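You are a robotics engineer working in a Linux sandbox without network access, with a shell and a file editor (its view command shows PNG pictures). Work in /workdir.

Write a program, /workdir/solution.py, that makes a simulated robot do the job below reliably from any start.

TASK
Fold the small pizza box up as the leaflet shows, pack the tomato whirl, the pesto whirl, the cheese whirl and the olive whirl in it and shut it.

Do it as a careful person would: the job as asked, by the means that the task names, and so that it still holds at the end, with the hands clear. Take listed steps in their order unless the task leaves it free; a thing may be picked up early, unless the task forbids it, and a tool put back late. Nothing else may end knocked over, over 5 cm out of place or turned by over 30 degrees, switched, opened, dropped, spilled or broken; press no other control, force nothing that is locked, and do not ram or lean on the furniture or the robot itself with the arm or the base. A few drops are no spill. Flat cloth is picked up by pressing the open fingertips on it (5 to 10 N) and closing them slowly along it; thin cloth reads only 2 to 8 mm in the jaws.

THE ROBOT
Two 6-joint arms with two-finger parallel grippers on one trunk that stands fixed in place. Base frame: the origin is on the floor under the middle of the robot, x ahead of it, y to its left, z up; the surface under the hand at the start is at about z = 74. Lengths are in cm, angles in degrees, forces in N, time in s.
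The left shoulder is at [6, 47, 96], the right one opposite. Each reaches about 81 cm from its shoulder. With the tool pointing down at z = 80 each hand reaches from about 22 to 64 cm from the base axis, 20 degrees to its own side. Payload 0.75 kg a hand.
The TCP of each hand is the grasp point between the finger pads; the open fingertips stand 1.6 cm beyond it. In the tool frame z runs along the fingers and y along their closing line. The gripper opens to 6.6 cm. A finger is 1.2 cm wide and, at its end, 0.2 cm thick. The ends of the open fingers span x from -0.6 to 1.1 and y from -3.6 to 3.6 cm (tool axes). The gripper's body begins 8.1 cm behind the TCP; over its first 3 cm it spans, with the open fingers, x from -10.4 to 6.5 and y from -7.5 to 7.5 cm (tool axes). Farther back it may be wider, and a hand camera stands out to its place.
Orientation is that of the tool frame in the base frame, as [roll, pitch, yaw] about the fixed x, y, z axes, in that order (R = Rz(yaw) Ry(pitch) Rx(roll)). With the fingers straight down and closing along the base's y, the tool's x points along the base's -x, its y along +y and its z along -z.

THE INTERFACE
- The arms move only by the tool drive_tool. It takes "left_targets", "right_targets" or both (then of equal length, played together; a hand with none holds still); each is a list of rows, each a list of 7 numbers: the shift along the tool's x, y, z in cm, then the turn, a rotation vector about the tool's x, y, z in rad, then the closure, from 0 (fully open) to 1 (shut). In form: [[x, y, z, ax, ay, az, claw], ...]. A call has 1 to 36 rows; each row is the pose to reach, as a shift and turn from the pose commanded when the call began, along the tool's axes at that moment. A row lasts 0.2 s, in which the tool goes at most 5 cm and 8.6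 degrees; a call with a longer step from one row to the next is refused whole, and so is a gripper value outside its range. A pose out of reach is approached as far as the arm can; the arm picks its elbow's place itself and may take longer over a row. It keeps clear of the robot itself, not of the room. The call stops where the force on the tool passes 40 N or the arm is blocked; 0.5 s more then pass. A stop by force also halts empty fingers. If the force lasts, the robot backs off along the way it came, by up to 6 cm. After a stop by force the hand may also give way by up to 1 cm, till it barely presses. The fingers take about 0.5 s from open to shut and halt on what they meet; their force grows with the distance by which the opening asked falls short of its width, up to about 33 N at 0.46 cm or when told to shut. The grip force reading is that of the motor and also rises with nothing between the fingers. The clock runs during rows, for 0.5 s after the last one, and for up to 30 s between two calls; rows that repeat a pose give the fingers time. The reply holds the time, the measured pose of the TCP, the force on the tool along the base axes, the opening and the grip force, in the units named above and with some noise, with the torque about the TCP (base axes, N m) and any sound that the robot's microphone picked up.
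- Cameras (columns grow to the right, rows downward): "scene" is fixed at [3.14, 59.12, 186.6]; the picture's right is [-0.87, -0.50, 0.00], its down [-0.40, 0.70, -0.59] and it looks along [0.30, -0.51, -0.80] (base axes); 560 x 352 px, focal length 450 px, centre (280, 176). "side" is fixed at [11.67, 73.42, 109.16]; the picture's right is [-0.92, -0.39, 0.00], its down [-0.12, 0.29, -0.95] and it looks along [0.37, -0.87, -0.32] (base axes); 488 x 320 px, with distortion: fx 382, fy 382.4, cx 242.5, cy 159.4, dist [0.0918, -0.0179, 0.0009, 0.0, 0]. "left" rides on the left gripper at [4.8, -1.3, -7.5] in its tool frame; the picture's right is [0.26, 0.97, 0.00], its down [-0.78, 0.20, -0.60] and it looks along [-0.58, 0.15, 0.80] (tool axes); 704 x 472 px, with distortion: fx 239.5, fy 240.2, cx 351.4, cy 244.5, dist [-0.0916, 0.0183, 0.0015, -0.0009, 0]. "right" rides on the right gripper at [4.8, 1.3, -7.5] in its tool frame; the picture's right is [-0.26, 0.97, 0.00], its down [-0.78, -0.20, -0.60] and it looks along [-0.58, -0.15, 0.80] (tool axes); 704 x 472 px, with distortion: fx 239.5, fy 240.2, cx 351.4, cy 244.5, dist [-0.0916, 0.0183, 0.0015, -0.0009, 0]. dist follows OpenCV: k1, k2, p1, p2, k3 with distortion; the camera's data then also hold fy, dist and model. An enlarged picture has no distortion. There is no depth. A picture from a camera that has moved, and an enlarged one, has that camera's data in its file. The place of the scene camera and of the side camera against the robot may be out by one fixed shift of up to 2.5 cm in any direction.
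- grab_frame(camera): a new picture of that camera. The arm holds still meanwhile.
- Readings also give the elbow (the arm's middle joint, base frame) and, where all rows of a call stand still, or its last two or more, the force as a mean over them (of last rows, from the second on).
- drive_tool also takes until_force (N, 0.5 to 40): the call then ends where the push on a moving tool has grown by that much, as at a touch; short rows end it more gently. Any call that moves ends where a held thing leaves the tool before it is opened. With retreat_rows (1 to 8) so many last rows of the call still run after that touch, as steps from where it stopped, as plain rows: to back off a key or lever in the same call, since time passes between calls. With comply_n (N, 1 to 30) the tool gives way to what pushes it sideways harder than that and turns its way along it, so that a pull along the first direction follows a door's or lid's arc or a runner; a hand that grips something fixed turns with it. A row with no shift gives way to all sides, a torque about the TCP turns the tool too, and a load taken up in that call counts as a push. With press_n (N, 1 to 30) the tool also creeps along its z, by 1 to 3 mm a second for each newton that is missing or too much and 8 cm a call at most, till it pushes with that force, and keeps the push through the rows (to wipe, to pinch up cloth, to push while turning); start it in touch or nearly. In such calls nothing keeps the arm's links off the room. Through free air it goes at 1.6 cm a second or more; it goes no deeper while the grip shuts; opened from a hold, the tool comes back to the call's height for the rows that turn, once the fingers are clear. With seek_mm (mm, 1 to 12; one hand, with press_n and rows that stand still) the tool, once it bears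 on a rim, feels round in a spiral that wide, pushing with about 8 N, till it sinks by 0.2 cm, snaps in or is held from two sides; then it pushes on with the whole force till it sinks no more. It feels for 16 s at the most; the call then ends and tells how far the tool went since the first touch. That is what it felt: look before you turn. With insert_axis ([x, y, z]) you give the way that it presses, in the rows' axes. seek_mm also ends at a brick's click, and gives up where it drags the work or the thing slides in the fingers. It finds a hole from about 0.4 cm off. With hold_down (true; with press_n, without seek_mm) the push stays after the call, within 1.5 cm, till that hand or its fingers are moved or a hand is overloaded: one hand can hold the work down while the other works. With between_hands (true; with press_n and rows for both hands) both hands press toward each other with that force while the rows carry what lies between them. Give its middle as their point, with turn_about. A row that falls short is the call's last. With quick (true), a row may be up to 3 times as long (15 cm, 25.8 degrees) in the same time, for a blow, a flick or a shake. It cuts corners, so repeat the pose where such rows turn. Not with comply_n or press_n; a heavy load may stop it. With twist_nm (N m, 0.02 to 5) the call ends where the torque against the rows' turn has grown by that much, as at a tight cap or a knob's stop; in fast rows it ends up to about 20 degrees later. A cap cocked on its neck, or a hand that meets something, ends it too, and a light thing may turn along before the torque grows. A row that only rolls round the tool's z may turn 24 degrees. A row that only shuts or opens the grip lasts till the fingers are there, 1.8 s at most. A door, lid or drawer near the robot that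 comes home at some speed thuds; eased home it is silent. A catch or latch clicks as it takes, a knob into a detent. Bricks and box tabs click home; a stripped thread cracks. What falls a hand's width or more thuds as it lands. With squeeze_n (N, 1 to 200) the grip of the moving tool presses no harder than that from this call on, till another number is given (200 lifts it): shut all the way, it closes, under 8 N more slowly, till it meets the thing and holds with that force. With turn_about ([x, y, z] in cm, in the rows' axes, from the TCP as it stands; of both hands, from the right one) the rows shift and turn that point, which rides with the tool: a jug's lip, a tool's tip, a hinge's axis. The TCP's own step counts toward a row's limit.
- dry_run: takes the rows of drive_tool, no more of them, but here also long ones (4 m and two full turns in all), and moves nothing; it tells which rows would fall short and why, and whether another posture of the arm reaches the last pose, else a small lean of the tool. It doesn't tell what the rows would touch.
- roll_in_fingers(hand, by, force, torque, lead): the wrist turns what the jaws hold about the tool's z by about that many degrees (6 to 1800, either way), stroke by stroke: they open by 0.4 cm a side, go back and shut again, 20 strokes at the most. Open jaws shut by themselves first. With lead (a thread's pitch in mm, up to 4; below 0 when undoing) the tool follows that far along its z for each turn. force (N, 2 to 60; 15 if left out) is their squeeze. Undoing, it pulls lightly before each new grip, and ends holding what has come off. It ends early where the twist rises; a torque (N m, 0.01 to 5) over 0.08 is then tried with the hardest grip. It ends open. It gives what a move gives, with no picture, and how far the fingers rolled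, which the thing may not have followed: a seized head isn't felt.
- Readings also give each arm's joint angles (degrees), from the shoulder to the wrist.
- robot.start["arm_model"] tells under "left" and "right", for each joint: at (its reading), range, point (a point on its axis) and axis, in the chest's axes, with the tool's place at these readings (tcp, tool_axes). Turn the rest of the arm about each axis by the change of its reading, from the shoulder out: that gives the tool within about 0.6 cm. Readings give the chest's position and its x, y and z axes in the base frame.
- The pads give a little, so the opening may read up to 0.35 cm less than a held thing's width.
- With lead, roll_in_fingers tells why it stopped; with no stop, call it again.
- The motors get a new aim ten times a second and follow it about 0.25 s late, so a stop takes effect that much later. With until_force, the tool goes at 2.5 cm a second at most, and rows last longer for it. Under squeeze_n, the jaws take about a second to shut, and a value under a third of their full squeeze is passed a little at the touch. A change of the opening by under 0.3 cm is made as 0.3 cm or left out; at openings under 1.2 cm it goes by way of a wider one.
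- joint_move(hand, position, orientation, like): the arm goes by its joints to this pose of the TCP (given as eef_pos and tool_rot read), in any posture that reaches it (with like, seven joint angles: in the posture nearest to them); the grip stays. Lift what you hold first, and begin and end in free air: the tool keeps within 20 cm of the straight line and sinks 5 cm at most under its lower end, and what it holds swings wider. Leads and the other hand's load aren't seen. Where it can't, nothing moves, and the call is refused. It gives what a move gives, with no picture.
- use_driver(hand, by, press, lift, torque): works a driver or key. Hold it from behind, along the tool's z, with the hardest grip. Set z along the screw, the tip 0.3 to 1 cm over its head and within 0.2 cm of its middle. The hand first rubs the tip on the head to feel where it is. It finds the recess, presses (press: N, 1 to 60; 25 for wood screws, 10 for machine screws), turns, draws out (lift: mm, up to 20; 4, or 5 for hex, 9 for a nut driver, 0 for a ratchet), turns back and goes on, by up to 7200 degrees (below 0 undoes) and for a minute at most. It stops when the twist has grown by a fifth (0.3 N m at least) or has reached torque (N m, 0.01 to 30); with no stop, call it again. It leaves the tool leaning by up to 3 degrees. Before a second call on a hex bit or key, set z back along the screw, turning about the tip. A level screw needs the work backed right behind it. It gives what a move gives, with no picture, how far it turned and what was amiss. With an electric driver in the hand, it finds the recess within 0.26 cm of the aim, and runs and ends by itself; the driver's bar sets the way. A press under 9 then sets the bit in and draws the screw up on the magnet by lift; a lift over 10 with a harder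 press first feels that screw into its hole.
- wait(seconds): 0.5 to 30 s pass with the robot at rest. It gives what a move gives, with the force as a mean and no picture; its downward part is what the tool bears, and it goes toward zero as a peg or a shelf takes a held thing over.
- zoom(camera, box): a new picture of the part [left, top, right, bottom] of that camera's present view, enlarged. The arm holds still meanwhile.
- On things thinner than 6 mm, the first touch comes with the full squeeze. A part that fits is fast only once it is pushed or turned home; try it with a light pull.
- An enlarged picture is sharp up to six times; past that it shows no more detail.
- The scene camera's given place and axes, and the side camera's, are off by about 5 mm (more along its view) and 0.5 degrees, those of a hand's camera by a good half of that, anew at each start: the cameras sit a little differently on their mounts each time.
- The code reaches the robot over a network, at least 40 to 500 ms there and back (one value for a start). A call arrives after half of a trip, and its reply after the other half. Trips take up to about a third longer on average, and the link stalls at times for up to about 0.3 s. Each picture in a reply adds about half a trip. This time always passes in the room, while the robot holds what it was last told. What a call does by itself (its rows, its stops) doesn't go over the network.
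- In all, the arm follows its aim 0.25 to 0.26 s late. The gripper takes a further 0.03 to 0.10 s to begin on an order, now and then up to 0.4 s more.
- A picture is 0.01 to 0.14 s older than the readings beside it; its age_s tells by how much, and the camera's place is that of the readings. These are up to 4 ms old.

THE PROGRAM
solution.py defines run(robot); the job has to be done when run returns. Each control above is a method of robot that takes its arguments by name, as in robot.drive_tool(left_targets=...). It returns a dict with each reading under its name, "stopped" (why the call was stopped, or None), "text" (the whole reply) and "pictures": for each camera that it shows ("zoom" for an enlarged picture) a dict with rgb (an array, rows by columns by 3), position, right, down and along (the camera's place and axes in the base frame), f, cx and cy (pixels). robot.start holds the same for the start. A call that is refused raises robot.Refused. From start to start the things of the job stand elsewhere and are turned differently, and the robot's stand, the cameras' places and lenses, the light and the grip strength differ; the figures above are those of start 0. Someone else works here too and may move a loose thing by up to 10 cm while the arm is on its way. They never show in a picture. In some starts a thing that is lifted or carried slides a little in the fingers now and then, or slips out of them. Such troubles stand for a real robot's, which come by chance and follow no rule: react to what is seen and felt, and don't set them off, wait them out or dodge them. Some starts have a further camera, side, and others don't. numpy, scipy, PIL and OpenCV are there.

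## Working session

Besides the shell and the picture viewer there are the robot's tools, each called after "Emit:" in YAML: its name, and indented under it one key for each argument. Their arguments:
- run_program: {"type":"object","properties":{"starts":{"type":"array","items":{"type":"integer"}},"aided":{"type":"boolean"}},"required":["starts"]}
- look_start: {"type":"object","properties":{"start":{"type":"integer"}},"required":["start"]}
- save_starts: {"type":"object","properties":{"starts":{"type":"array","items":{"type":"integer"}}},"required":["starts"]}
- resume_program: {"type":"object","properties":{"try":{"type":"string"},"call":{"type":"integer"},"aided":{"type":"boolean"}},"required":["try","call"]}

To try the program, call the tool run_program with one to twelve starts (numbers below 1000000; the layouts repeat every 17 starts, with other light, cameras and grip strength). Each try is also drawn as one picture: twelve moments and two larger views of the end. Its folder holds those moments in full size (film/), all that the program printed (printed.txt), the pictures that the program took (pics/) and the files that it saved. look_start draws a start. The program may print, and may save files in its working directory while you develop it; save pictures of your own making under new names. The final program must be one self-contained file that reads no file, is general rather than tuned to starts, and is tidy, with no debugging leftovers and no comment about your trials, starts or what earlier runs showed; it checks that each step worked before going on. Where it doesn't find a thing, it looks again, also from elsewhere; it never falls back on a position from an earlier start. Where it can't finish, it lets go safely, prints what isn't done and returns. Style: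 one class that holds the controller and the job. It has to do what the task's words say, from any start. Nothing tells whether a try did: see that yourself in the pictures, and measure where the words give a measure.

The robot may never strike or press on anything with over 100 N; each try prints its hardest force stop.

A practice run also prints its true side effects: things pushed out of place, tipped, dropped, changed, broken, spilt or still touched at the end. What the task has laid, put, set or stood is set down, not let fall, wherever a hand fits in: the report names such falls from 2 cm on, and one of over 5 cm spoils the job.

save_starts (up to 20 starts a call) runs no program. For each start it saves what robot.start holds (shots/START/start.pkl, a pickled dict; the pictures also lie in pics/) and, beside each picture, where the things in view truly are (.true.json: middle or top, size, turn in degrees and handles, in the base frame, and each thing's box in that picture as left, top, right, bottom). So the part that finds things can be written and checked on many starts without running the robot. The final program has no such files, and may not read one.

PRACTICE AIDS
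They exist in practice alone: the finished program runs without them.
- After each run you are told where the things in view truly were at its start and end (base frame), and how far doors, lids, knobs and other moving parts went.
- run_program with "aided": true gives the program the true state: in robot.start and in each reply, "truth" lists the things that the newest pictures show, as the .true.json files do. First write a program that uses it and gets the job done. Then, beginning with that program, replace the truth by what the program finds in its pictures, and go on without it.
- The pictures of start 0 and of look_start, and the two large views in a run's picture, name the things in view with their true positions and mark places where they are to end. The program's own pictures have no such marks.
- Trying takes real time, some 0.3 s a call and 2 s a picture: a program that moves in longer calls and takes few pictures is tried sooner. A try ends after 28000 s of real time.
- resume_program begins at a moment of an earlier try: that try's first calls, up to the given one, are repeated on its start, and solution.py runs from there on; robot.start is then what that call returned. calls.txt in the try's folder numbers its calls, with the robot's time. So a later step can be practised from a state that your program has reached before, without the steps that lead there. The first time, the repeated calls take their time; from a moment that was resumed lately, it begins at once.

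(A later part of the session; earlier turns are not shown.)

```bash
cd /workdir && nproc && free -g && df -h . | tail -1 && du -sh runs && W=150 ./sm 072 | head -120
```

```text
2
               total        used        free      shared  buff/cache   available
Mem:               3           0           3           0           0           3
Swap:              0           0           0
/dev/vda        252G  2.8G   79G   4% /
1.4G	runs
/workdir/runs/072_start1/
  table near edge at y=-10,5,20,35: [28.5, 28.5, 28.5, 29.0] left end 53 tray [ 50.55 -34.55  76.59]
== 0 find the blank and the whirls: ok t=6 | @=41.1,13.0,175
  8 bring [ 41.7  14.2 177.1] -> [ 44.  20. 180.]
   22 prise l STOP at 10.8,-2.0,0.3 e 0.0,0.0,0.0 w6.6/6.6 g0 F3,-4,7 | 
   34 prise l STOP at 10.8,-2.1,0.4 e 0.0,0.0,0.0 w6.6/6.6 g0 F3,-4,7 | 
  52 bring [ 46.   20.2 179.2] -> [ 44.  17. 180.]
   64 prise l STOP at 10.6,-2.2,0.1 e 0.0,0.0,0.0 w6.6/6.6 g0 F0,-0,4 | @=43.0,15.2,180
  91 bring [ 46.   16.5 181.8] -> [ 44.  17. 180.]
Trying to fold up the sides: the right side doesn't stay up.
  119 bring [ 44.4  17.2 182.8] -> [ 44.  20. 180.]
   145 prise l STOP at 8.2,-1.9,2.2 e 0.0,0.0,0.0 w4.6/4.7 g0 F-1,-0,0 | rs=62 @=44.7,18.9,178
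  171 bring [ 45.9  19.9 179.3] -> [ 40.  17. 180.]
  225 bring [ 37.2  16.6 183.4] -> [ 40.  17. 180.]
== 1 fold up the sides: ok t=558 | rbe=-1 rs=75 rfe=-1 ls=79 @=38.5,16.0,179
== 2 fold in the front ears: ok t=636 | rbe=-1 rs=76 rfe=84 fr=1 ls=78 lfe=81 @=38.9,16.5,180
  287 bring [ 39.2  17.1 179.4] -> [ 38.  14. 180.]
== 3 raise the front wall: ok t=722 | rbe=-1 rs=75 rfe=84 fr=43 to=5 ls=76 in=28 lfe=81 @=38.1,13.4,180
  326 bring [ 38.5  13.8 179.8] -> [ 38.  20. 180.]
== 4 fold in the back ears: ok t=816 | rbe=85 rs=76 lbe=84 rfe=83 fr=40 to=5 ls=77 in=28 lfe=81 @=38.0,20.0,180
Trying to roll the front wall in: the front wall has sprung open.
 439 look l FAIL -6/97 [-11, -7, -6] box 36.9,21.9,182 e(1.3,-1.2,4) fr=91/52 to=85/34 in=95/75 rs=88/78 rfe=94/84 lfe=92/82 lbe=78/67
Trying to roll the front wall in: the box isn't where it was expected.
  444 bring [ 36.9  23.  178.1] -> [ 38.  17. 180.]
   449 pull l STOP at -0.3,-7.9,6.2 e 0.0,0.0,0.0 w3.5/3.5 g0 F1,-2,5 | rfe=87 fr=54 lfe=84
Trying to roll the front wall in: the left hand was stopped.
  453 bring [ 37.   23.2 178.4] -> [ 38.  17. 180.]
   458 pull l STOP at -0.2,-8.0,6.1 e 0.0,0.0,0.0 w3.5/3.5 g1 F0,-1,6 | rfe=86 lfe=82
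Trying to roll the front wall in: the left hand was stopped.
== 5 roll the front wall in: FAILED t=1037 | rbe=84 ba=1 li=2 rs=77 lbe=67 lw=1 rfe=84 fr=48 to=34 ls=80 in=75 lfe=79 @=35.6,23.1,178
/workdir/runs/072_start15/
  table near edge at y=-10,5,20,35: [35.5, 20.5, 10.0, 10.5] left end 58 tray [ 61.6  -18.91  76.59]
== 0 find the blank and the whirls: ok t=11 | @=31.0,19.3,252
  10 bring [ 30.6  18.6 251.3] -> [ 39.  17. 180.]
  62 bring [ 38.2  16.2 238.7] -> [ 39.  17. 180.]
  116 bring [ 39.1  16.7 235. ] -> [ 39.  17. 180.]
  171 bring [ 37.8  18.2 231.8] -> [ 39.  17. 180.]
  227 bring [ 38.1  18.3 228.5] -> [ 39.  17. 180.]
   282 prise l STOP at 8.6,-2.2,2.2 e 0.0,0.0,0.0 w4.5/4.6 g1 F-4,0,2 | rs=77
  283 bring [ 38.4  18.4 224.8] -> [ 39.  17. 180.]
  338 bring [ 38.4  18.5 219.7] -> [ 39.  17. 180.]
  395 bring [ 39.6  16.4 213.4] -> [ 39.  17. 180.]
  452 bring [ 39.6  16.4 209.6] -> [ 39.  17. 180.]
  511 bring [ 39.2  17.8 204.7] -> [ 39.  17. 180.]
  572 bring [ 39.1  17.8 197.1] -> [ 39.  17. 180.]
  626 bring [ 39.1  17.5 189.4] -> [ 39.  17. 180.]
  680 bring [ 39.1  17.  186.5] -> [ 39.  17. 180.]
Trying to fold up the sides: the right side doesn't stay up.
   733 let_go l STOP at 6.8,-2.1,1.9 e 0.0,0.0,0.0 w4.3/4.3 g0 F-13,10,3 | rs=88 @=40.2,17.1,184
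  734 bring [ 38.4  16.9 184.7] -> [ 39.  17. 180.]
   757 let_go l STOP at 5.8,-1.8,2.0 e 0.0,0.0,0.0 w4.5/4.5 g1 F-13,10,5 | rs=100 rbe=0 rfe=0 @=39.4,17.2,180
== 1 fold up the sides: ok t=1643 | rs=77 ls=76 lbe=1 lfe=1 @=35.9,16.6,184
  835 bring [ 35.4  16.2 182.6] -> [ 39.  17. 180.]
== 2 fold in the front ears: ok t=1738 | rs=77 rfe=83 ls=76 lbe=1 lfe=82 @=39.0,17.6,181
  871 bring [ 38.8  17.7 181.2] -> [ 37.  15. 180.]
   896 raise_strip l STOP at 0.0,-17.2,0.8 e 0.0,0.0,0.0 w6.6/6.6 g0 F4,-4,4 | 
 910 look l FAIL -0/34 [-22, -22, -22, -7, -7, 0] box 33.9,5.9,190 e(-2.6,-0.9,8) fr=47/16 to=14/3 in=21/10
Trying to raise the front wall: the box isn't where it was expected.
  915 bring [ 36.7   7.7 182.6] -> [ 37.  15. 180.]
== 3 raise the front wall: ok t=1916 | rs=77 fr=43 rfe=83 ls=74 lbe=1 to=4 lfe=82 in=11 @=36.2,14.0,179
  943 bring [ 36.3  14.2 179.4] -> [ 37.  19. 180.]
== 4 fold in the back ears: ok t=2011 | rs=78 rbe=83 fr=42 rfe=83 ls=76 lbe=84 to=4 lfe=82 in=11 @=36.2,18.7,179
== 5 roll the front wall in: ok t=2103 | rs=91 rbe=82 fr=90 rfe=90 ls=90 lbe=83 to=91 lfe=90 in=88 @=36.5,18.9,180
== 6 square the back ears: ok t=2156 | rs=91 rbe=95 fr=90 rfe=90 ls=90 lbe=96 to=91 lfe=90 in=88 @=36.8,24.6,176
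  1044 bring [ 36.9  24.7 176.8] -> [ 46.  20. 156.]
  1128 bring [ 46.9  20.1 159.6] -> [ 46.  20. 156.]
  1138 bring [ 47.1  20.  159.6] -> [ 46.  20. 156.]
 1140 look l FAIL 19/120 [17, 19] box 47.2,19.5,160 e(0.1,-0.3,0) rw=2
Trying to fold the wings: the box isn't where it was expected.
  1143 bring [ 47.3  20.  159.7] -> [ 46.  20. 156.]
  1153 bring [ 47.3  19.9 159.8] -> [ 46.  20. 156.]
  1166 bring [ 47.4  19.9 160.1] -> [ 46.  20. 156.]
  1248 bring [ 47.2  19.7 159.8] -> [ 46.  20. 156.]
Trying to fold the wings: the right wing doesn't stay up.
  1317 bring [ 47.1  19.7 158.2] -> [ 37.  14. 180.]
   1358 prise r STOP at -7.5,24.5,2.1 e 0.0,0.0,0.0 w5.1/5.2 g0 F0,0,4 | lw=29 @=35.7,14.2,175
   1386 bend r STOP at -4.3,25.4,-0.5 e 0.0,0.0,0.0 w3.0/2.9 g1 F-0,-2,1 | ba=-5 lw=58 @=27.1,11.3,167 tilt40
 1389 look r FAIL 5/70 [-20, 5] box 28.1,4.1,187 e(1.2,-8.5,5) lw=82/58
Trying to fold the wings: the box isn't where it was expected.
  1392 bring [ 27.5  12.4 182.4] -> [ 46.  20. 156.]
  1415 bring [ 46.5  19.5 155.7] -> [ 38.  13. 180.]
== 7 fold the wings: ok t=3202 | rs=91 rbe=94 fr=90 rfe=90 ls=91 lbe=95 to=86 rw=96 lw=58 lfe=90 in=93 @=37.5,12.5,179
  1428 bring [ 37.9  12.6 179.4] -> [ 31.  14. 204.]
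== 8 fold the flap: ok t=3406 | rs=91 rbe=94 fr=90 rfe=90 ls=91 lbe=95 to=85 rw=96 lw=58 lfe=90 in=94 fl=76 @=30.5,14.1,203
  1501 bring [ 31.4  14.4 203. ] -> [ 37.   9. 180.]
== 9 raise the back wall: ok t=3495 | rs=91 ba=33 rbe=94 fr=90 rfe=90 ls=91 lbe=95 to=85 rw=90 lw=58 lfe=90 in=94 fl=71 @=36.8,8.4,180
  1536 bring [ 37.1   8.6 180.6] -> [ 38.   4. 180.]
 1582 look r FAIL -16/63 [-27, -16] box 50.6,12.3,161 e(22.9,-3.7,-25) lw=92/66
Trying to pack the whirls: the box isn't where it was expected.
 1587 look l FAIL -4/153 [-15, -4] box 27.0,17.4,183 e(-0.7,1.4,-3) lw=92/66
  1589 bring [ 27.8  15.7 187.6] -> [ 38.   4. 180.]
 1634 look r FAIL -27/115 [-39, -27] box 26.6,13.1,184 e(-16.5,4.6,49) lw=92/66
Trying to pack the whirls: the box isn't where it was expected.
 1638 look l FAIL -13/72 [-13, -21] box 42.1,2.9,185 e(-1.0,-5.6,50) rw=98/90 lw=92/66
  1640 bring [ 43.4   8.5 135.2] -> [ 38.   4. 180.]
 1703 look r FAIL -14/50 [-33, -14] box 51.6,-7.3,174 e(25.8,-33.6,-5) to=91/84 lw=92/83
Trying to pack the whirls: the box isn't where it was expected.
 1708 look l FAIL -11/81 [-11, -12] box 40.6,3.1,176 e(14.7,-23.7,-3) to=91/84 lw=92/72
  1710 bring [ 26.2  26.3 179.9] -> [ 38.   4. 180.]
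 1746 look r FAIL -8/39 [-16, -8] box 52.1,-4.5,190 e(20.0,-13.4,26) to=91/84 ba=25/36
Trying to pack the whirls: the box isn't where it was expected.
== 10 pack the whirls: FAILED t=3972 | rs=91 ba=32 rbe=94 fr=90 rfe=90 ls=89 lbe=84 to=84 li=-2 rw=90 lw=71 lfe=90 in=96 fl=71 @=23.0,8.6,195 tilt34
/workdir/runs/072_start6/
  table near edge at y=-10,5,20,35: [17.5, 17.5, 18.5, 19.0] left end 42 tray [ 32.91 -34.28  76.59]
== 0 find the blank and the whirls: ok t=5 | @=41.1,9.7,151
  8 bring [ 40.6   9.5 150.9] -> [ 40.  17. 180.]
  56 bring [ 39.6  15.5 156.5] -> [ 40.  17. 180.]
  111 bring [ 40.1  16.7 157.7] -> [ 40.  17. 180.]
   165 prise l STOP at 10.7,-2.2,0.3 e 0.0,0.0,0.0 w6.6/6.6 g2 F3,-5,7 | 
  166 bring [ 40.2  16.6 160.3] -> [ 40.  17. 180.]
   219 prise l STOP at 10.7,-2.0,0.4 e 0.0,0.0,0.0 w6.6/6.6 g1 F2,-3,7 | 
  220 bring [ 40.1  16.7 163.2] -> [ 40.  17. 180.]
   272 prise l STOP at 10.7,-2.1,0.4 e 0.0,0.0,0.0 w6.6/6.6 g1 F1,-3,7 | 
   278 prise l STOP at 10.5,-1.9,0.3 e 0.0,0.0,0.0 w6.6/6.6 g1 F2,-2,6 | 
   285 prise l STOP at 10.5,-2.0,0.4 e 0.0,0.0,0.0 w6.6/6.6 g1 F2,-3,6 | 
   291 prise l STOP at 10.5,-2.0,0.3 e 0.0,0.0,0.0 w6.6/6.6 g1 F3,-5,6 | 
  292 bring [ 41.9  16.4 166. ] -> [ 40.  17. 180.]
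   389 let_go l STOP at 5.9,-1.9,2.0 e 0.0,0.0,0.0 w4.4/4.5 g0 F-13,8,4 | rbe=0 rs=94 rfe=0 @=42.5,16.4,168
Trying to fold up the sides: the right side doesn't stay up.
  394 bring [ 42.4  15.7 168.2] -> [ 40.  17. 180.]
```

```bash
cd /workdir && awk '/== 0/{f=1} /== 1/{exit} f' runs/072_start9/log.txt | grep -E 'prise|look|bring|bend' | cut -c1-150 | head -130
```

```text
  8 bring [ 43.    6.2 180.9] -> [ 40.  17. 180.]
 11 look l ok 56/92  box 43.0,6.2,181 e(-1.3,-0.4,0) 
 20 look l ok 57/94  box 41.3,11.0,182 e(-1.2,-0.4,1) 
 27 look l ok 57/94  box 40.1,16.2,181 e(-1.2,-0.3,0) 
 29 look l ok 76/128  box 40.1,16.1,181 e(-1.2,-0.4,0) 
   31 prise l at 10.3,-2.1,0.2 e 0.9,-0.1,0.0 w6.6/6.6 g0 F-19,14,32 | 
   32 prise l STOP at 10.1,-1.9,0.2 e 0.0,0.0,0.0 w6.6/6.2 g0 F5,-6,1 | @=41.5,16.5,181
 35 look l ok 80/133  box 40.4,16.1,181 e(-1.2,-0.4,0) rs=-0/0
   38 prise l at 10.4,-1.9,0.2 e 1.1,0.1,0.0 w6.6/6.6 g0 F-19,12,29 | 
   39 prise l at 9.6,-1.8,0.5 e 0.3,0.2,0.0 w5.2/5.3 g0 F-11,10,24 | @=41.7,16.5,181
 42 look l ok 77/129  box 40.7,16.1,181 e(-1.2,-0.4,0) rs=-0/0
   44 prise l at 10.3,-2.0,0.3 e 1.0,0.0,0.0 w6.6/6.6 g0 F-19,12,30 | 
   45 prise l at 9.8,-1.9,0.5 e 0.4,0.1,0.0 w5.4/5.3 g0 F-12,9,23 | 
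   46 prise l at 9.5,-1.8,1.1 e 0.2,0.2,0.1 w5.0/4.9 g0 F-12,8,20 | 
   47 prise l at 9.2,-1.8,1.6 e 0.2,0.2,0.0 w5.0/4.9 g0 F-13,7,23 | 
   48 prise l at 8.9,-1.7,2.1 e 0.2,0.3,0.1 w4.9/4.8 g0 F-13,6,20 | 
 51 look l ok 79/133  box 40.9,16.1,181 e(-1.2,-0.4,0) rs=1/0
   55 prise l at 10.0,-2.0,0.3 e 0.7,-0.0,0.1 w6.6/6.6 g1 F-15,10,26 | 
   56 prise l at 9.9,-2.0,0.6 e 0.5,0.0,0.1 w6.4/5.3 g9 F-13,10,25 | rs=8 @=42.2,16.5,181
   57 prise l at 9.7,-1.9,1.2 e 0.5,0.1,0.1 w6.3/5.8 g5 F-14,9,22 | rs=23 @=42.2,16.5,182
   58 prise l at 9.3,-1.8,1.9 e 0.4,0.2,0.2 w6.0/5.7 g7 F-16,7,22 | rs=39
   59 prise l at 9.0,-1.8,2.4 e 0.6,0.2,0.1 w5.6/5.5 g8 F-12,4,22 | rs=53 @=42.2,16.5,181
 62 look l ok 78/133  box 41.6,16.1,181 e(-1.2,-0.4,0) rs=23/24
   65 prise l at 9.7,-2.1,0.3 e 0.1,-0.1,0.0 w6.6/6.6 g0 F-3,1,24 | 
   66 prise l at 9.5,-2.1,0.3 e -0.0,-0.1,0.0 w6.3/4.6 g8 F1,-1,24 | 
   67 prise l at 9.3,-2.0,1.1 e -0.0,0.0,0.0 w5.9/5.6 g8 F-10,8,21 | rs=45
   68 prise l at 8.8,-2.0,1.8 e -0.0,0.0,0.0 w5.3/5.2 g5 F-12,6,20 | rs=66
   69 prise l STOP at 8.4,-1.9,2.2 e 0.0,0.0,0.0 w4.7/4.7 g1 F8,-5,3 | rs=83
 72 look l ok 65/141  box 41.8,16.0,181 e(-1.3,-0.4,0) rs=41/41
   74 prise l at 8.7,-2.0,0.3 e -0.0,-0.0,0.0 w6.5/6.6 g0 F1,-3,22 | 
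   75 prise l at 8.3,-2.1,0.3 e -0.4,-0.1,0.0 w5.5/4.6 g4 F6,-5,17 | rs=51 @=43.0,16.4,181
   76 prise l at 8.0,-2.0,1.0 e -0.4,-0.0,0.0 w4.8/4.7 g3 F-6,6,16 | rs=74 @=42.9,16.5,181
   77 prise l at 7.5,-2.0,1.5 e -0.4,-0.0,0.1 w4.0/4.0 g2 F-9,6,18 | rs=95
   78 prise l at 7.0,-2.0,1.7 e -0.2,-0.0,0.0 w3.1/3.3 g0 F-13,7,19 | rs=114
 81 look l ok 67/138  box 41.7,15.9,181 e(-1.2,-0.5,0) rs=57/57
   85 bend l at 8.4,-2.1,0.3 e 0.1,-0.1,0.0 w6.5/6.6 g0 F1,-3,21 | @=43.0,16.4,181
   86 bend l at 7.9,-2.0,0.6 e 0.3,-0.0,0.0 w5.4/5.3 g0 F-10,7,18 | rs=64 @=42.9,16.4,181
   87 bend l at 7.3,-2.0,1.3 e 0.2,0.0,0.1 w4.6/4.7 g0 F-10,7,18 | rs=88
   88 bend l at 6.6,-1.9,1.6 e 0.2,0.1,0.1 w3.8/3.9 g0 F-16,7,24 | rs=110
   89 bend l at 6.2,-1.9,1.2 e 0.3,0.1,0.2 w2.2/2.3 g0 F-19,8,29 | rs=129
 92 look l ok 70/134  box 42.3,15.8,181 e(-1.2,-0.4,-0) rs=66/67
   94 bend l at 7.3,-1.8,0.3 e -0.2,0.2,0.0 w6.6/6.6 g0 F4,-5,17 | 
   95 bend l at 7.1,-1.8,1.0 e 0.1,0.2,0.1 w5.8/5.7 g0 F-8,5,16 | rs=78 @=43.4,16.3,181
   96 bend l at 6.4,-1.7,1.7 e 0.1,0.3,0.2 w5.0/4.9 g0 F-13,7,22 | rs=100
   97 bend l at 5.7,-1.8,1.6 e 0.1,0.2,0.1 w3.3/3.5 g0 F-18,8,26 | rs=123
   98 bend l at 5.5,-1.8,1.3 e 0.4,0.2,0.2 w2.3/2.3 g0 F-22,10,29 | rbe=-7 rs=138 rfe=-7
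 101 look l ok 73/136  box 42.6,15.8,180 e(-1.3,-0.5,0) rs=74/76
 103 look l ok 46/90  box 42.8,15.7,180 e(-1.1,-0.6,-0) 
   107 prise l at -9.4,-2.0,0.2 e -0.1,-0.0,0.0 w6.6/6.6 g0 F21,-11,7 | @=43.4,16.2,181
   108 prise l at -9.4,-2.1,0.4 e -0.1,-0.1,-0.0 w6.3/5.3 g8 F13,-6,6 | ls=7 @=43.3,16.2,181
   109 prise l at -9.1,-2.1,1.1 e 0.2,-0.1,-0.1 w5.6/5.7 g0 F12,-6,10 | ls=0 @=43.4,16.2,181
  110 bring [ 42.8  15.7 179.9] -> [ 40.  17. 180.]
 113 look l ok 75/143  box 42.1,15.5,181 e(-1.1,-0.7,-0) ls=-0/0
 122 look l ok 75/141  box 39.1,16.8,180 e(-1.1,-0.7,-0) 
 124 look l ok 45/88  box 39.2,16.7,180 e(-1.0,-0.8,-0) 
   128 prise l at -9.5,-2.1,0.1 e -0.1,-0.1,-0.1 w6.5/6.6 g0 F14,-9,19 | @=39.7,17.4,181
   129 prise l at -9.4,-2.2,0.4 e -0.0,-0.2,-0.1 w6.3/5.3 g8 F12,-6,6 | ls=7 @=39.6,17.4,181
   130 prise l at -9.0,-2.2,1.0 e 0.2,-0.2,-0.1 w5.7/5.7 g0 F10,-7,9 | ls=0 @=39.7,17.4,181
 133 look l ok 46/87  box 38.6,16.6,180 e(-0.9,-0.8,-1) ls=-0/0
   135 prise l at -9.5,-2.1,0.2 e -0.2,-0.1,-0.1 w6.6/6.6 g0 F14,-8,18 | @=39.2,17.3,181
   136 prise l at -9.4,-2.2,0.4 e -0.0,-0.2,-0.1 w6.4/5.3 g6 F13,-6,5 | ls=7 @=39.1,17.3,181
   137 prise l at -9.2,-2.2,1.1 e 0.0,-0.2,-0.0 w6.1/5.9 g0 F10,-5,6 | ls=0
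   138 prise l at -8.7,-2.2,1.6 e 0.2,-0.2,-0.1 w5.7/5.7 g0 F10,-8,5 | 
 141 look l ok 46/87  box 38.2,16.7,181 e(-0.8,-0.6,-0) ls=0/0
   144 prise l at -9.8,-2.0,0.2 e -0.5,-0.0,-0.1 w6.5/6.6 g0 F14,-9,20 | @=38.9,17.3,182
   145 prise l at -9.5,-2.1,0.5 e -0.2,-0.1,0.0 w6.5/5.3 g7 F14,-6,7 | ls=8 @=38.8,17.3,182
   146 prise l at -9.1,-2.1,1.1 e 0.1,-0.1,-0.0 w5.9/5.9 g0 F12,-8,9 | ls=0
 149 look l ok 46/86  box 37.8,16.7,181 e(-0.8,-0.6,-1) ls=-0/0
   151 prise l at -9.7,-2.1,0.2 e -0.4,-0.1,-0.0 w6.6/6.6 g0 F15,-9,20 | @=38.5,17.3,182
   152 prise l at -9.6,-2.1,0.5 e -0.3,-0.1,0.0 w6.3/5.3 g8 F10,-6,7 | ls=7 @=38.4,17.3,182
   153 prise l at -9.1,-2.2,1.1 e 0.1,-0.2,-0.1 w5.7/5.7 g0 F11,-8,8 | ls=0 @=38.3,17.3,183
 156 look l ok 47/87  box 37.4,16.7,182 e(-0.8,-0.6,-1) ls=0/0
   160 prise l at -9.8,-2.2,0.2 e -0.5,-0.2,0.0 w6.6/6.6 g0 F14,-8,20 | 
   161 prise l at -9.7,-2.2,0.5 e -0.4,-0.2,-0.0 w6.3/5.3 g7 F12,-5,8 | ls=7 @=38.1,17.3,183
   162 prise l at -9.3,-2.2,1.1 e -0.1,-0.2,-0.0 w5.9/5.8 g0 F11,-5,5 | ls=5 @=37.9,17.3,183
   163 prise l at -9.0,-2.1,1.8 e -0.2,-0.1,0.1 w5.8/5.7 g0 F10,-7,7 | 
   164 prise l at -8.3,-2.1,2.1 e 0.1,-0.1,-0.2 w5.4/5.5 g0 F5,-1,17 | 
 167 look l ok 46/86  box 37.0,16.6,183 e(-0.7,-0.6,-0) ls=5/5
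   169 prise l at -9.8,-2.0,0.2 e -0.5,0.0,-0.0 w6.5/6.6 g0 F14,-6,21 | 
   170 prise l at -9.7,-2.2,0.5 e -0.4,-0.2,0.1 w6.2/5.3 g6 F11,-6,6 | ls=11 @=37.5,17.2,184
   171 prise l at -9.4,-2.2,1.2 e -0.3,-0.2,0.1 w6.1/5.7 g7 F15,-8,7 | ls=27
   172 prise l at -9.1,-2.0,1.8 e -0.3,-0.0,0.1 w5.6/5.5 g2 F12,-7,7 | ls=39 @=37.3,17.2,184
   173 prise l at -8.4,-2.2,2.1 e 0.0,-0.2,-0.2 w5.2/5.3 g0 F7,-4,16 | ls=17 @=37.2,17.2,184
 176 look l ok 46/86  box 36.3,16.6,183 e(-0.7,-0.6,-1) ls=17/17
   180 prise l at -9.6,-2.1,0.3 e 0.1,-0.1,-0.0 w6.6/6.6 g0 F0,2,21 | 
   181 prise l at -9.5,-2.2,0.3 e 0.2,-0.2,-0.0 w6.4/4.6 g10 F1,1,22 | 
   182 prise l at -9.4,-2.1,0.9 e 0.2,-0.1,0.1 w5.9/5.8 g2 F9,-6,1 | ls=31 @=36.8,17.1,184
   183 prise l at -9.2,-2.0,1.5 e 0.2,-0.0,0.0 w5.8/5.7 g1 F11,-8,8 | ls=42
   184 prise l at -8.8,-2.0,1.9 e 0.2,-0.0,0.0 w5.5/5.4 g0 F12,-10,4 | ls=53 @=36.7,17.1,185
 187 look l ok 45/87  box 35.8,16.6,184 e(-0.6,-0.5,-1) ls=23/24
   190 prise l at -9.6,-2.0,0.3 e -0.1,0.0,0.0 w6.5/6.6 g0 F11,-5,19 | 
   191 prise l at -9.4,-2.0,0.2 e 0.2,-0.0,-0.1 w6.1/4.6 g5 F2,-2,21 | 
   192 prise l at -9.2,-1.9,1.1 e 0.1,0.1,0.1 w5.5/5.5 g4 F11,-10,8 | ls=43 @=36.3,17.1,185
   193 prise l at -8.7,-1.9,1.7 e 0.2,0.1,-0.0 w5.2/5.1 g1 F9,-7,5 | ls=58 @=36.2,17.1,185
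   194 prise l STOP at -8.3,-2.0,2.1 e 0.0,0.0,0.0 w4.7/4.7 g2 F-0,1,1 | rs=74 ls=67 @=35.7,17.0,186
 197 look l ok 39/96  box 34.8,16.5,185 e(-0.6,-0.5,-1) ls=33/33
   200 prise l at -9.1,-2.0,0.3 e -0.0,0.0,0.0 w6.6/6.6 g0 F11,-8,24 | 
   201 prise l at -8.8,-2.0,0.2 e 0.3,-0.0,-0.1 w6.0/4.6 g4 F2,-2,24 | ls=35
   202 prise l at -8.5,-1.9,1.0 e 0.4,0.1,-0.0 w5.3/5.2 g3 F6,-8,10 | ls=59
   203 prise l at -8.1,-1.9,1.6 e 0.2,0.1,-0.0 w4.7/4.7 g0 F9,-10,5 | ls=75 @=35.3,17.0,186
   204 prise l at -7.4,-1.9,1.7 e 0.3,0.1,-0.2 w3.8/4.0 g0 F6,-6,16 | ls=97 @=35.2,17.0,186
 207 look l ok 33/96 [33, 33] box 34.5,16.5,185 e(-0.5,-0.5,-2) ls=48/48
   209 prise l at -8.1,-2.1,0.3 e 0.2,-0.1,-0.0 w6.6/6.6 g0 F4,-3,24 | @=35.0,17.0,186
   210 prise l at -7.6,-2.0,0.3 e 0.7,-0.0,-0.0 w5.5/4.6 g6 F-4,0,29 | ls=58 @=35.0,16.9,186
   211 prise l at -7.4,-1.8,1.0 e 0.5,0.2,0.0 w4.4/4.4 g2 F4,-6,9 | ls=82 @=35.3,16.9,186
   212 prise l at -6.7,-1.8,1.3 e 0.4,0.2,0.0 w3.3/3.2 g1 F6,-8,6 | ls=105
   213 prise l at -6.0,-2.0,0.9 e 0.0,0.0,0.1 w1.4/0.9 g6 F8,-7,15 | lbe=-4 lfe=-4 ls=137
 216 look l ok 35/91  box 34.5,16.4,186 e(-0.5,-0.5,-1) ls=70/70
   220 bend l at -7.2,-2.1,0.2 e 0.0,-0.1,-0.1 w6.6/6.6 g0 F-0,-2,19 | 
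   221 bend l at -6.7,-2.0,1.0 e 0.0,-0.0,0.1 w5.8/5.8 g0 F11,-11,6 | ls=77 @=35.1,16.9,187
   222 bend l at -6.0,-1.9,1.7 e 0.1,0.1,0.2 w5.0/5.0 g0 F10,-11,6 | ls=98
   223 bend l at -5.3,-2.0,1.5 e 0.1,-0.0,-0.0 w3.5/3.7 g0 F1,-4,26 | ls=120
   224 bend l at -4.9,-2.2,1.1 e -0.1,-0.2,0.0 w2.4/2.5 g0 F10,-8,19 | lbe=-3 lfe=-3 ls=135 @=35.0,16.9,187
 230 look l ok 51/117  box 33.2,15.8,187 e(-0.7,-0.8,-1) rs=73/74 ls=73/75
  230 bring [ 33.2  15.8 186.9] -> [ 40.  17. 180.]
 232 look l ok 64/142  box 33.0,15.9,187 e(-0.9,-0.7,-1) 
 241 look l ok 68/142  box 38.9,17.0,180 e(-0.8,-0.7,-0) 
 243 look l ok 64/135  box 38.9,16.9,180 e(-0.8,-0.8,-0) 
   245 bend l at 6.8,-1.9,0.2 e -0.1,0.1,-0.1 w6.6/6.6 g0 F5,-7,21 | @=39.8,17.7,180
   246 bend l at 6.5,-2.0,0.7 e 0.0,-0.0,-0.1 w5.7/5.8 g0 F-7,6,17 | rs=85 @=39.7,17.7,180
   247 bend l at 5.9,-2.0,1.3 e 0.0,-0.0,-0.1 w4.9/5.0 g0 F-11,8,22 | rs=106
   248 bend l at 5.1,-2.0,1.4 e 0.1,-0.0,-0.1 w3.7/3.8 g0 F-13,7,24 | rs=127
   250 bend l at 5.1,-2.1,1.1 e 0.5,-0.1,-0.1 w2.6/2.7 g0 F-21,10,28 | rbe=-8 rs=139 rfe=-8
 253 look l ok 57/138  box 39.2,16.8,180 e(-1.0,-0.9,-0) rs=77/79
 255 look l ok 30/90 [30, 32] box 39.2,16.9,180 e(-1.0,-0.8,-0) 
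   258 bend l at -7.2,-2.0,0.2 e -0.1,-0.0,-0.1 w6.5/6.6 g0 F12,-7,20 | 
   259 bend l at -6.7,-2.0,0.8 e -0.1,-0.0,-0.1 w5.7/5.8 g0 F14,-8,8 | ls=81
   260 bend l at -6.1,-2.1,1.4 e -0.1,-0.1,-0.0 w5.1/5.0 g0 F13,-9,7 | ls=100
   261 bend l at -5.2,-2.1,1.3 e -0.0,-0.1,-0.2 w3.6/3.7 g0 F6,-4,22 | ls=125
   263 bend l at -5.0,-2.2,1.0 e -0.2,-0.2,-0.1 w2.5/2.6 g0 F10,-7,20 | ls=135 @=39.8,17.6,182
```

```bash
cd /workdir && for s in 1 9 6; do echo "--- $s"; awk '/== 2/{f=1} /== 3/{exit} f' runs/072_start$s/log.txt | grep -vE 'SAVED|pull|settle|travel' | cut -c1-150 ; done
```

```text
--- 1
== 2 fold in the front ears: ok t=636 | rbe=-1 rs=76 rfe=84 fr=1 ls=78 lfe=81 @=38.9,16.5,180
  287 bring [ 39.2  17.1 179.4] -> [ 38.  14. 180.]
 289 look l ok 66/163  box 39.2,17.0,180 e(0.3,0.5,-0) rs=89/75
 296 look l ok 65/162  box 38.1,13.9,180 e(0.3,0.6,-1) rs=89/76
 298 look l ok 52/110 [52, 49, 43, 32, 31, 13, 25] box 38.2,13.8,181 e(0.4,0.5,-0) fr=-0/0 to=-0/-0 in=-0/-0 rs=89/76
 300 look r ok 25/147 [25, 15] box 38.1,13.8,180 e(0.3,0.5,-1) rs=89/76
   304 pin r at -0.2,4.3,1.3 e -0.2,-0.2,1.0 w6.6/6.6 g0 F4,7,23 | @=38.0,13.6,180
   308 curl_strip l at -0.1,-16.3,0.6 e -0.1,-0.1,0.2 w6.6/6.6 g0 F-13,22,10 | @=38.0,13.5,180
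   309 curl_strip l at -0.0,-14.6,4.4 e -0.0,-0.0,0.2 w6.6/6.6 g0 F-5,14,1 | to=14 in=36 @=38.1,13.4,180
   310 curl_strip l at -0.2,-17.2,8.6 e -0.2,-0.1,0.2 w6.6/6.6 g0 F-0,-1,-9 | to=0 in=14
 312 look l ok 45/104 [42, 45, 39, 19, 17] box 38.3,13.9,180 e(0.2,0.5,-0) fr=-0/0 to=4/0 in=13/14 rs=90/76
   315 raise_strip l at -0.3,-4.5,8.5 e -0.3,-0.1,0.4 w6.6/6.6 g0 F-8,9,3 | fr=70 to=16 in=58 lfe=84
   316 raise_strip l at 0.0,-14.4,14.7 e 0.0,0.0,0.1 w6.6/6.6 g0 F-1,-1,-8 | fr=32 to=5 in=28 lfe=81
 318 look l ok 41/101 [16, 17, 39, 41, 41] box 38.3,14.0,180 e(0.2,0.6,0) fr=31/32 to=12/5 in=20/28 rs=90/76
   320 push_front l at -0.1,-11.6,3.5 e -0.1,0.1,-0.0 w6.6/6.6 g0 F-9,3,6 | 
   321 push_front l at -0.0,-6.0,5.4 e -0.0,-0.4,0.0 w6.6/6.6 g0 F-9,8,4 | rfe=89 fr=88 ls=76 lfe=89
   322 push_front l at -0.1,-12.5,13.5 e -0.1,0.2,0.1 w6.6/6.6 g0 F1,-1,-8 | rfe=84 fr=43 lfe=81
 324 look l ok 39/106 [18, 18, 19, 39, 39] box 38.5,13.8,180 e(0.4,0.4,-0) fr=41/43 to=13/5 in=20/28 rs=90/75
   325 stand_front r at -0.1,4.6,10.9 e -0.2,0.1,-0.5 w6.6/6.6 g0 F-2,-3,-7 | 
--- 9
== 2 fold in the front ears: ok t=610 | rs=77 rfe=80 lbe=-1 lfe=80 ls=76 @=39.5,17.5,182
  296 bring [ 38.9  17.3 182.6] -> [ 37.  15. 180.]
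 298 look l ok 78/160  box 39.0,17.3,183 e(-0.5,-0.2,1) 
 305 look l ok 80/162  box 36.3,15.0,181 e(-0.4,-0.2,1) 
 307 look l ok 63/128 [63, 60, 56, 35, 33, 18, 34] box 36.4,15.1,181 e(-0.3,-0.1,1) fr=-0/0 to=0/-0 in=0/-0
 309 look r ok 53/148  box 36.5,15.2,181 e(-0.2,0.0,1) 
   312 pin r at -0.1,4.4,0.6 e -0.1,-0.1,0.3 w6.6/6.6 g0 F7,12,18 | @=36.8,15.4,180
   316 curl_strip l at -0.0,-16.1,0.5 e -0.0,0.2,0.2 w6.6/6.6 g0 F-14,18,3 | @=36.8,15.2,180
   317 curl_strip l at 0.0,-14.4,4.4 e 0.0,0.2,0.2 w6.6/6.6 g0 F-6,14,-2 | to=16 in=33 @=36.8,15.1,180
   318 curl_strip l at -0.0,-17.2,8.4 e -0.0,-0.2,0.0 w6.6/6.6 g0 F-0,-0,-9 | to=1 in=12
 320 look l ok 49/103 [49, 49, 46, 24, 22] box 36.6,15.1,180 e(-0.2,0.0,0) fr=-0/0 to=3/1 in=12/12
   322 raise_strip l at -0.0,-4.5,8.1 e -0.0,-0.1,0.0 w6.6/6.6 g0 F-11,10,4 | rs=77 rfe=91 fr=90 to=9 in=21 lfe=91 @=36.8,15.0,180
   323 raise_strip l at -0.3,-14.2,14.6 e -0.3,0.2,0.0 w6.6/6.6 g0 F-2,-1,-8 | rfe=80 fr=42 to=4 in=15 lfe=80
 325 look l ok 52/109 [22, 22, 37, 47, 52] box 36.5,15.1,181 e(-0.3,0.1,1) fr=40/42 to=7/4 in=15/15
   326 stand_front r at 0.1,4.7,10.2 e 0.1,0.2,-0.5 w6.6/6.6 g0 F-2,-2,-7 | @=36.9,15.1,180
--- 6
== 2 fold in the front ears: ok t=815 | lbe=-8 rs=77 ls=80 rfe=81 lfe=80 @=37.5,16.5,180
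 527 look l ok 58/130 [58, 56, 50, 28, 27, 13, 28] box 37.0,15.9,179 e(-0.5,-0.6,-1) fr=0/0 to=0/-0 in=0/-0
 529 look r ok 73/149  box 37.1,16.0,179 e(-0.4,-0.5,-1) lbe=-0/-8
   532 pin r at -0.2,4.3,0.4 e -0.2,-0.2,0.1 w6.6/6.6 g0 F6,8,15 | @=37.6,16.5,180
   535 curl_strip l at -0.2,-16.1,0.5 e -0.2,0.2,0.2 w6.6/6.6 g0 F-14,18,10 | @=37.6,16.4,179
   536 curl_strip l at -0.1,-14.2,4.2 e -0.1,0.4,0.0 w6.6/6.6 g0 F-0,8,-4 | to=15 in=35 @=37.6,16.2,180
   537 curl_strip l at -0.2,-17.1,8.4 e -0.2,-0.0,0.0 w6.6/6.6 g0 F-1,-0,-8 | to=2 in=14
 539 look l ok 45/99 [43, 45, 44, 18, 17] box 37.1,15.8,179 e(-0.5,-0.4,-1) fr=0/0 to=4/2 in=13/14 lbe=-0/-8
   !! 543 ['stopped in row 10 (left hand): the force on the tool passed its limit at 40 N (the readings are from after the']
   543 raise_strip l STOP at -0.3,-16.6,0.7 e 0.0,0.0,0.0 w6.6/6.6 g0 F6,-4,0 | 
   544 raise_strip l at -0.1,-14.6,14.8 e -0.1,-0.2,0.2 w6.6/6.6 g0 F0,-0,-7 | fr=12 @=37.7,16.0,180
 546 look l ok 44/100 [44, 44, 44, 17, 17] box 37.2,15.7,179 e(-0.5,-0.3,-1) fr=10/12 to=5/2 in=15/14 lbe=-0/-8
   548 raise_strip l at -0.2,-4.5,8.1 e -0.2,-0.1,0.0 w6.6/6.6 g0 F-9,8,1 | fr=46 to=8 in=24 lfe=78 @=37.9,10.3,181
   549 raise_strip l at -0.2,-14.2,14.8 e -0.2,0.2,0.3 w6.6/6.6 g0 F1,-1,-7 | fr=19 to=2 in=15 @=37.9,10.2,181
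 551 look l FAIL -0/104 [-18, -18, -17, 0, -2, -5] box 37.3,15.0,179 e(-0.6,4.8,-2) fr=38/19 to=17/2 in=25/15 lbe=-0/-8
Trying to raise the front wall: the box isn't where it was expected.
   552 back_off r at -1.0,6.1,13.7 e -0.7,-0.6,3.8 w6.6/6.6 g0 F6,8,-6 | 
 556 look l ok 56/132  box 37.5,10.3,181 e(-0.4,0.1,-0) fr=31/19
  556 bring [ 37.5  10.3 180.7] -> [ 37.  15. 180.]
 558 look l ok 45/135 [45, 48] box 37.6,10.1,181 e(-0.3,-0.1,-0) fr=30/19 lbe=-0/-8
 565 look l ok 46/144 [46, -15] box 37.3,14.5,181 e(-0.6,-0.2,0) fr=30/18 lbe=-0/-8
 567 look l ok 54/130 [36, 52, 54, 34, 33, 13, 26] box 37.4,14.5,181 e(-0.5,-0.2,-0) fr=16/18 to=6/2 in=16/15
Trying to raise the front wall: the right hand is held back.
 572 look l ok 58/128  box 37.5,14.6,181 e(-0.4,-0.1,0) lbe=-0/-8
 574 look l ok 57/131 [38, 52, 57, 37, 33, 13, 29] box 37.5,14.5,181 e(-0.4,-0.2,0) fr=16/18 to=6/2 in=16/15 lbe=-0/-8
 578 look r ok 69/150  box 37.4,14.4,181 e(-0.5,-0.3,-0) lbe=-0/-8
   581 pin r at -0.1,4.4,0.5 e -0.1,-0.1,0.2 w6.6/6.6 g0 F14,19,15 | 
   584 raise_strip l at -0.1,-4.4,8.2 e -0.1,0.0,0.2 w6.6/6.6 g0 F-9,9,4 | ls=80 rfe=91 fr=90 to=8 in=23 lfe=91 @=37.8,14.7,181
   585 raise_strip l at -0.1,-14.3,14.7 e -0.1,0.1,0.1 w6.6/6.6 g0 F0,-0,-8 | rfe=81 fr=42 to=3 in=16 lfe=80
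 587 look l ok 47/108 [16, 16, 35, 43, 47] box 37.4,14.3,181 e(-0.4,-0.4,-0) fr=40/42 to=8/3 in=15/16 lbe=-0/-8
   588 stand_front r at -0.2,4.3,10.2 e -0.1,-0.0,-0.3 w6.6/6.6 g0 F0,-1,-7 | @=37.8,14.6,181
```

```bash
cd /workdir && for s in 1 9; do echo "--- $s"; awk '/== 4/{f=1} /== 5|Trying to roll/{exit} f' runs/072_start$s/log.txt | grep -vE 'SAVED|pull|settle|travel' | cut -c1-160 ; done
```

```text
--- 1
== 4 fold in the back ears: ok t=816 | rbe=85 rs=76 lbe=84 rfe=83 fr=40 to=5 ls=77 in=28 lfe=81 @=38.0,20.0,180
 362 look l ok 59/143 [59, 59, 17, 31] box 38.3,20.4,180 e(0.3,0.4,-0) fr=38/38 to=11/4 in=19/28
 364 look r ok 29/130 [29, -14] box 38.5,20.6,180 e(0.5,0.6,-0) in=19/28 rs=91/76
   366 hold_sides r at -0.4,3.2,4.9 e -0.4,0.0,0.3 w6.6/6.6 g0 F-9,-15,11 | rs=80
   367 hold_sides r at -0.5,3.3,4.8 e -0.5,0.2,0.3 w6.5/6.6 g0 F10,12,17 | 
   368 hold_sides r at -0.5,3.5,4.4 e -0.5,0.3,0.2 w5.4/5.6 g0 F-8,-13,26 | rbe=83 rs=87 lbe=82 ls=84
   369 hold_sides r at -0.6,3.6,4.1 e -0.6,0.4,0.2 w4.5/4.7 g0 F-5,-11,27 | rs=92 rfe=88 ls=90 lfe=86
   370 hold_sides r at -0.6,3.5,3.9 e -0.6,0.3,0.2 w4.0/4.0 g0 F-4,-11,28 | ls=92 lfe=88
 371 look l ok 50/119  box 38.5,20.7,180 e(0.5,0.7,-0) in=19/28
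   375 roll_strip l at 0.2,-16.7,3.5 e 0.2,0.0,-0.2 w3.3/3.4 g0 F-7,-2,8 | 
   376 roll_strip l at 0.2,-14.7,3.6 e 0.2,-0.1,-0.1 w3.3/3.4 g0 F7,4,-11 | 
   377 roll_strip l at 0.1,-12.2,4.8 e 0.1,0.1,-0.0 w4.2/4.1 g0 F6,4,-10 | fr=62
   378 roll_strip l at 0.0,-9.6,5.1 e 0.0,-0.1,-0.0 w3.9/3.7 g0 F8,4,-10 | fr=84
   379 roll_strip l at -0.0,-8.4,5.1 e -0.0,-0.4,0.1 w3.3/3.4 g0 F5,7,-3 | lbe=84 rfe=90 fr=90 to=17 in=48 lfe=90
   380 roll_strip l at -0.1,-8.1,4.8 e -0.1,-0.3,0.2 w3.0/3.0 g1 F1,5,-0 | to=38 in=54
   381 roll_strip l at -0.3,-7.9,4.6 e -0.3,-0.1,0.4 w2.5/2.5 g2 F-2,2,1 | to=58
   382 roll_strip l at -0.4,-7.7,4.6 e -0.4,0.2,0.7 w2.1/2.0 g9 F-4,1,4 | to=66 in=59
   383 roll_strip l at 0.0,-7.4,3.3 e 0.0,0.2,-0.0 w2.5/2.5 g1 F-9,5,4 | in=81
   384 roll_strip l at -0.0,-7.2,2.6 e -0.0,0.1,0.1 w2.9/3.0 g2 F-8,5,9 | in=83
   385 roll_strip l at 0.1,-7.5,1.3 e 0.1,0.1,-0.1 w3.9/3.9 g1 F-9,6,5 | in=87
   386 roll_strip l at 0.2,-7.4,1.3 e 0.2,0.3,-0.0 w3.2/3.2 g2 F-3,1,-6 | rbe=87 in=90 @=38.0,20.1,180 tilt1
   387 roll_strip l at 0.2,-7.7,1.2 e 0.2,0.2,-0.1 w2.9/2.8 g1 F11,-10,-8 | ba=2 lbe=86 in=95 @=38.0,20.1,180 tilt2
   388 roll_strip l at 0.2,-7.7,1.2 e 0.2,0.2,-0.0 w2.5/2.4 g1 F11,-8,-8 | in=99
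   389 roll_strip l at 0.2,-7.8,1.2 e 0.2,0.2,-0.0 w1.9/1.9 g1 F9,-8,-8 | in=104
   390 roll_strip l at 0.2,-8.1,1.2 e 0.2,0.1,-0.1 w1.4/1.5 g1 F11,-8,-7 | to=64 in=110
   391 roll_strip l at 0.2,-8.3,1.1 e 0.2,-0.0,-0.1 w1.1/1.1 g1 F9,-7,-8 | in=115
   392 roll_strip l at 0.2,-8.3,1.1 e 0.2,0.1,-0.2 w0.9/0.7 g16 F11,-8,-4 | in=117
   393 roll_strip l at 0.2,-8.3,1.1 e 0.2,0.0,-0.1 w0.9/0.0 g8 F10,-8,-3 | 
   394 roll_strip l at 0.3,-8.4,0.5 e 0.3,-0.1,-0.5 w0.9/0.0 g8 F4,-4,12 | ba=0 lbe=82 @=37.9,20.1,180
   395 roll_strip l at 0.0,-9.6,10.0 e 0.0,0.0,0.0 w6.6/6.6 g0 F-0,-2,-9 | rbe=89 ba=4 lbe=86 fr=52 to=36 in=69 @=37.9,20.2,180 tilt4
 397 look l ok 18/100 [18, 7, 0] box 38.7,20.5,180 e(0.8,0.3,0) fr=51/52 to=39/36 in=60/69
--- 9
== 4 fold in the back ears: ok t=756 | rbe=81 rs=78 rfe=80 fr=41 lbe=86 to=4 in=15 lfe=79 ls=75 @=36.6,18.9,179
 366 look l ok 80/152 [80, 65, 31, 53] box 36.0,19.0,179 e(-0.6,0.1,0) fr=35/38 to=8/3 in=15/14
 368 look r ok 65/130  box 36.1,19.0,180 e(-0.5,0.1,1) 
   372 hold_sides r at -0.1,3.2,4.9 e -0.1,-0.1,0.3 w6.6/6.6 g0 F-6,-10,10 | @=36.6,18.8,179
   373 hold_sides r at -0.0,3.2,4.8 e -0.0,-0.1,0.2 w6.5/6.6 g0 F-1,0,18 | @=36.7,18.9,179
   374 hold_sides r at 0.0,3.3,4.5 e 0.0,-0.0,0.2 w5.4/5.6 g0 F1,1,22 | rbe=79 rs=85 ls=82
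   375 hold_sides r at 0.1,3.4,4.0 e 0.1,0.1,0.1 w4.5/4.7 g0 F0,1,23 | rs=92 rfe=88 lfe=83 ls=88
   376 hold_sides r at 0.1,3.4,3.7 e 0.1,0.1,-0.0 w3.9/4.0 g0 F-10,-12,27 | lbe=84 lfe=86 ls=90 @=36.8,18.9,179
 377 look l ok 65/130  box 36.2,19.1,179 e(-0.6,0.2,0) 
   380 roll_strip l at 0.1,-17.2,3.3 e 0.1,-0.1,-0.1 w3.0/3.0 g0 F-7,-1,8 | fr=32
   381 roll_strip l at 0.1,-15.2,3.2 e 0.1,-0.2,-0.2 w3.0/3.0 g0 F9,3,-11 | fr=36
   382 roll_strip l at -0.0,-12.4,4.5 e -0.0,-0.1,-0.3 w4.1/4.1 g0 F10,3,-12 | fr=65 lfe=88
   383 roll_strip l at -0.1,-9.6,5.0 e -0.1,-0.2,-0.1 w3.8/3.7 g0 F8,3,-11 | rfe=90 fr=88 lfe=90
   384 roll_strip l at -0.4,-8.6,4.9 e -0.4,-0.6,-0.1 w3.5/3.4 g0 F8,10,-3 | fr=91 to=33 in=25 @=36.9,18.9,179
   385 roll_strip l at -0.5,-8.2,4.9 e -0.5,-0.4,0.3 w2.9/2.9 g1 F-2,7,0 | to=56 @=36.9,18.8,179
   386 roll_strip l at -0.5,-7.9,4.8 e -0.5,-0.1,0.6 w2.4/2.5 g1 F-5,7,7 | to=70 in=30
   387 roll_strip l at -0.5,-7.8,4.7 e -0.5,0.1,0.8 w1.9/2.0 g2 F-8,5,10 | to=79 in=34 @=36.9,18.8,178
   388 roll_strip l at -0.2,-7.5,3.2 e -0.2,0.2,-0.1 w2.6/2.5 g1 F-9,5,7 | lbe=86 to=98 in=42 @=36.9,18.8,179
   389 roll_strip l at -0.3,-7.3,2.4 e -0.3,0.1,-0.1 w3.0/3.0 g1 F-6,4,8 | in=46
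   390 roll_strip l at -0.0,-7.6,1.1 e -0.0,0.1,-0.2 w3.7/3.9 g0 F-9,6,6 | rbe=81 in=56
   391 roll_strip l at 0.0,-7.6,1.2 e 0.0,0.2,-0.1 w3.2/3.2 g1 F-5,2,-3 | in=58 @=36.9,18.9,179
   392 roll_strip l at -0.0,-7.5,1.3 e -0.0,0.3,-0.0 w2.9/2.8 g4 F10,-13,0 | in=60
   393 roll_strip l at -0.1,-7.7,1.4 e -0.1,0.3,0.1 w2.5/2.4 g7 F5,-8,-0 | to=89 in=72 @=36.9,18.9,178
   394 roll_strip l at -0.1,-7.8,1.4 e -0.1,0.2,0.1 w2.1/1.9 g7 F10,-11,0 | to=81 in=84
   395 roll_strip l at -0.1,-8.1,1.4 e -0.1,0.1,0.1 w1.6/1.5 g10 F8,-8,-0 | fr=89 to=74 in=96 @=37.0,18.8,178
   !! 396 ['stopped in row 3 (left hand): the held thing left the tool; the commanded pose is now the measured one']
   397 roll_strip l at -0.2,-8.3,1.4 e -0.2,-0.1,0.2 w0.8/1.1 g26 F11,-5,-4 | to=70 in=110
   398 roll_strip l at -0.1,-8.3,1.4 e -0.1,0.1,0.1 w0.8/0.7 g14 F10,-6,1 | 
   399 roll_strip l at -0.1,-8.3,1.4 e -0.1,0.0,0.1 w0.9/0.0 g8 F9,-7,-0 | 
   400 roll_strip l at 0.1,-8.3,0.7 e 0.1,-0.0,-0.3 w0.9/0.0 g8 F4,-3,11 | to=80 in=100 @=36.9,18.9,179
   !! 401 ['heard: click, click']
   401 roll_strip l at 0.0,-9.6,10.1 e 0.0,0.1,0.1 w6.6/6.6 g0 F-1,2,-9 | 
 403 look l ok 37/90 [18, 37] box 36.5,19.1,179 e(-0.4,0.2,0) fr=90/90 to=82/80 in=95/99
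   407 roll_front l at 0.1,-8.0,5.4 e 0.1,0.1,-0.0 w6.6/6.6 g0 F3,-2,30 | to=91 in=88
   408 roll_front l at 0.2,-8.0,12.3 e 0.1,0.0,-0.0 w6.6/6.6 g0 F-1,1,-8 | 
 409 look l ok 41/93 [21, 41] box 36.5,19.1,179 e(-0.4,0.2,0) fr=90/90 to=83/91 in=95/88
   410 roll_front r at -0.8,2.5,17.1 e -0.8,-0.8,5.3 w6.6/6.6 g0 F10,15,-7 | 
```

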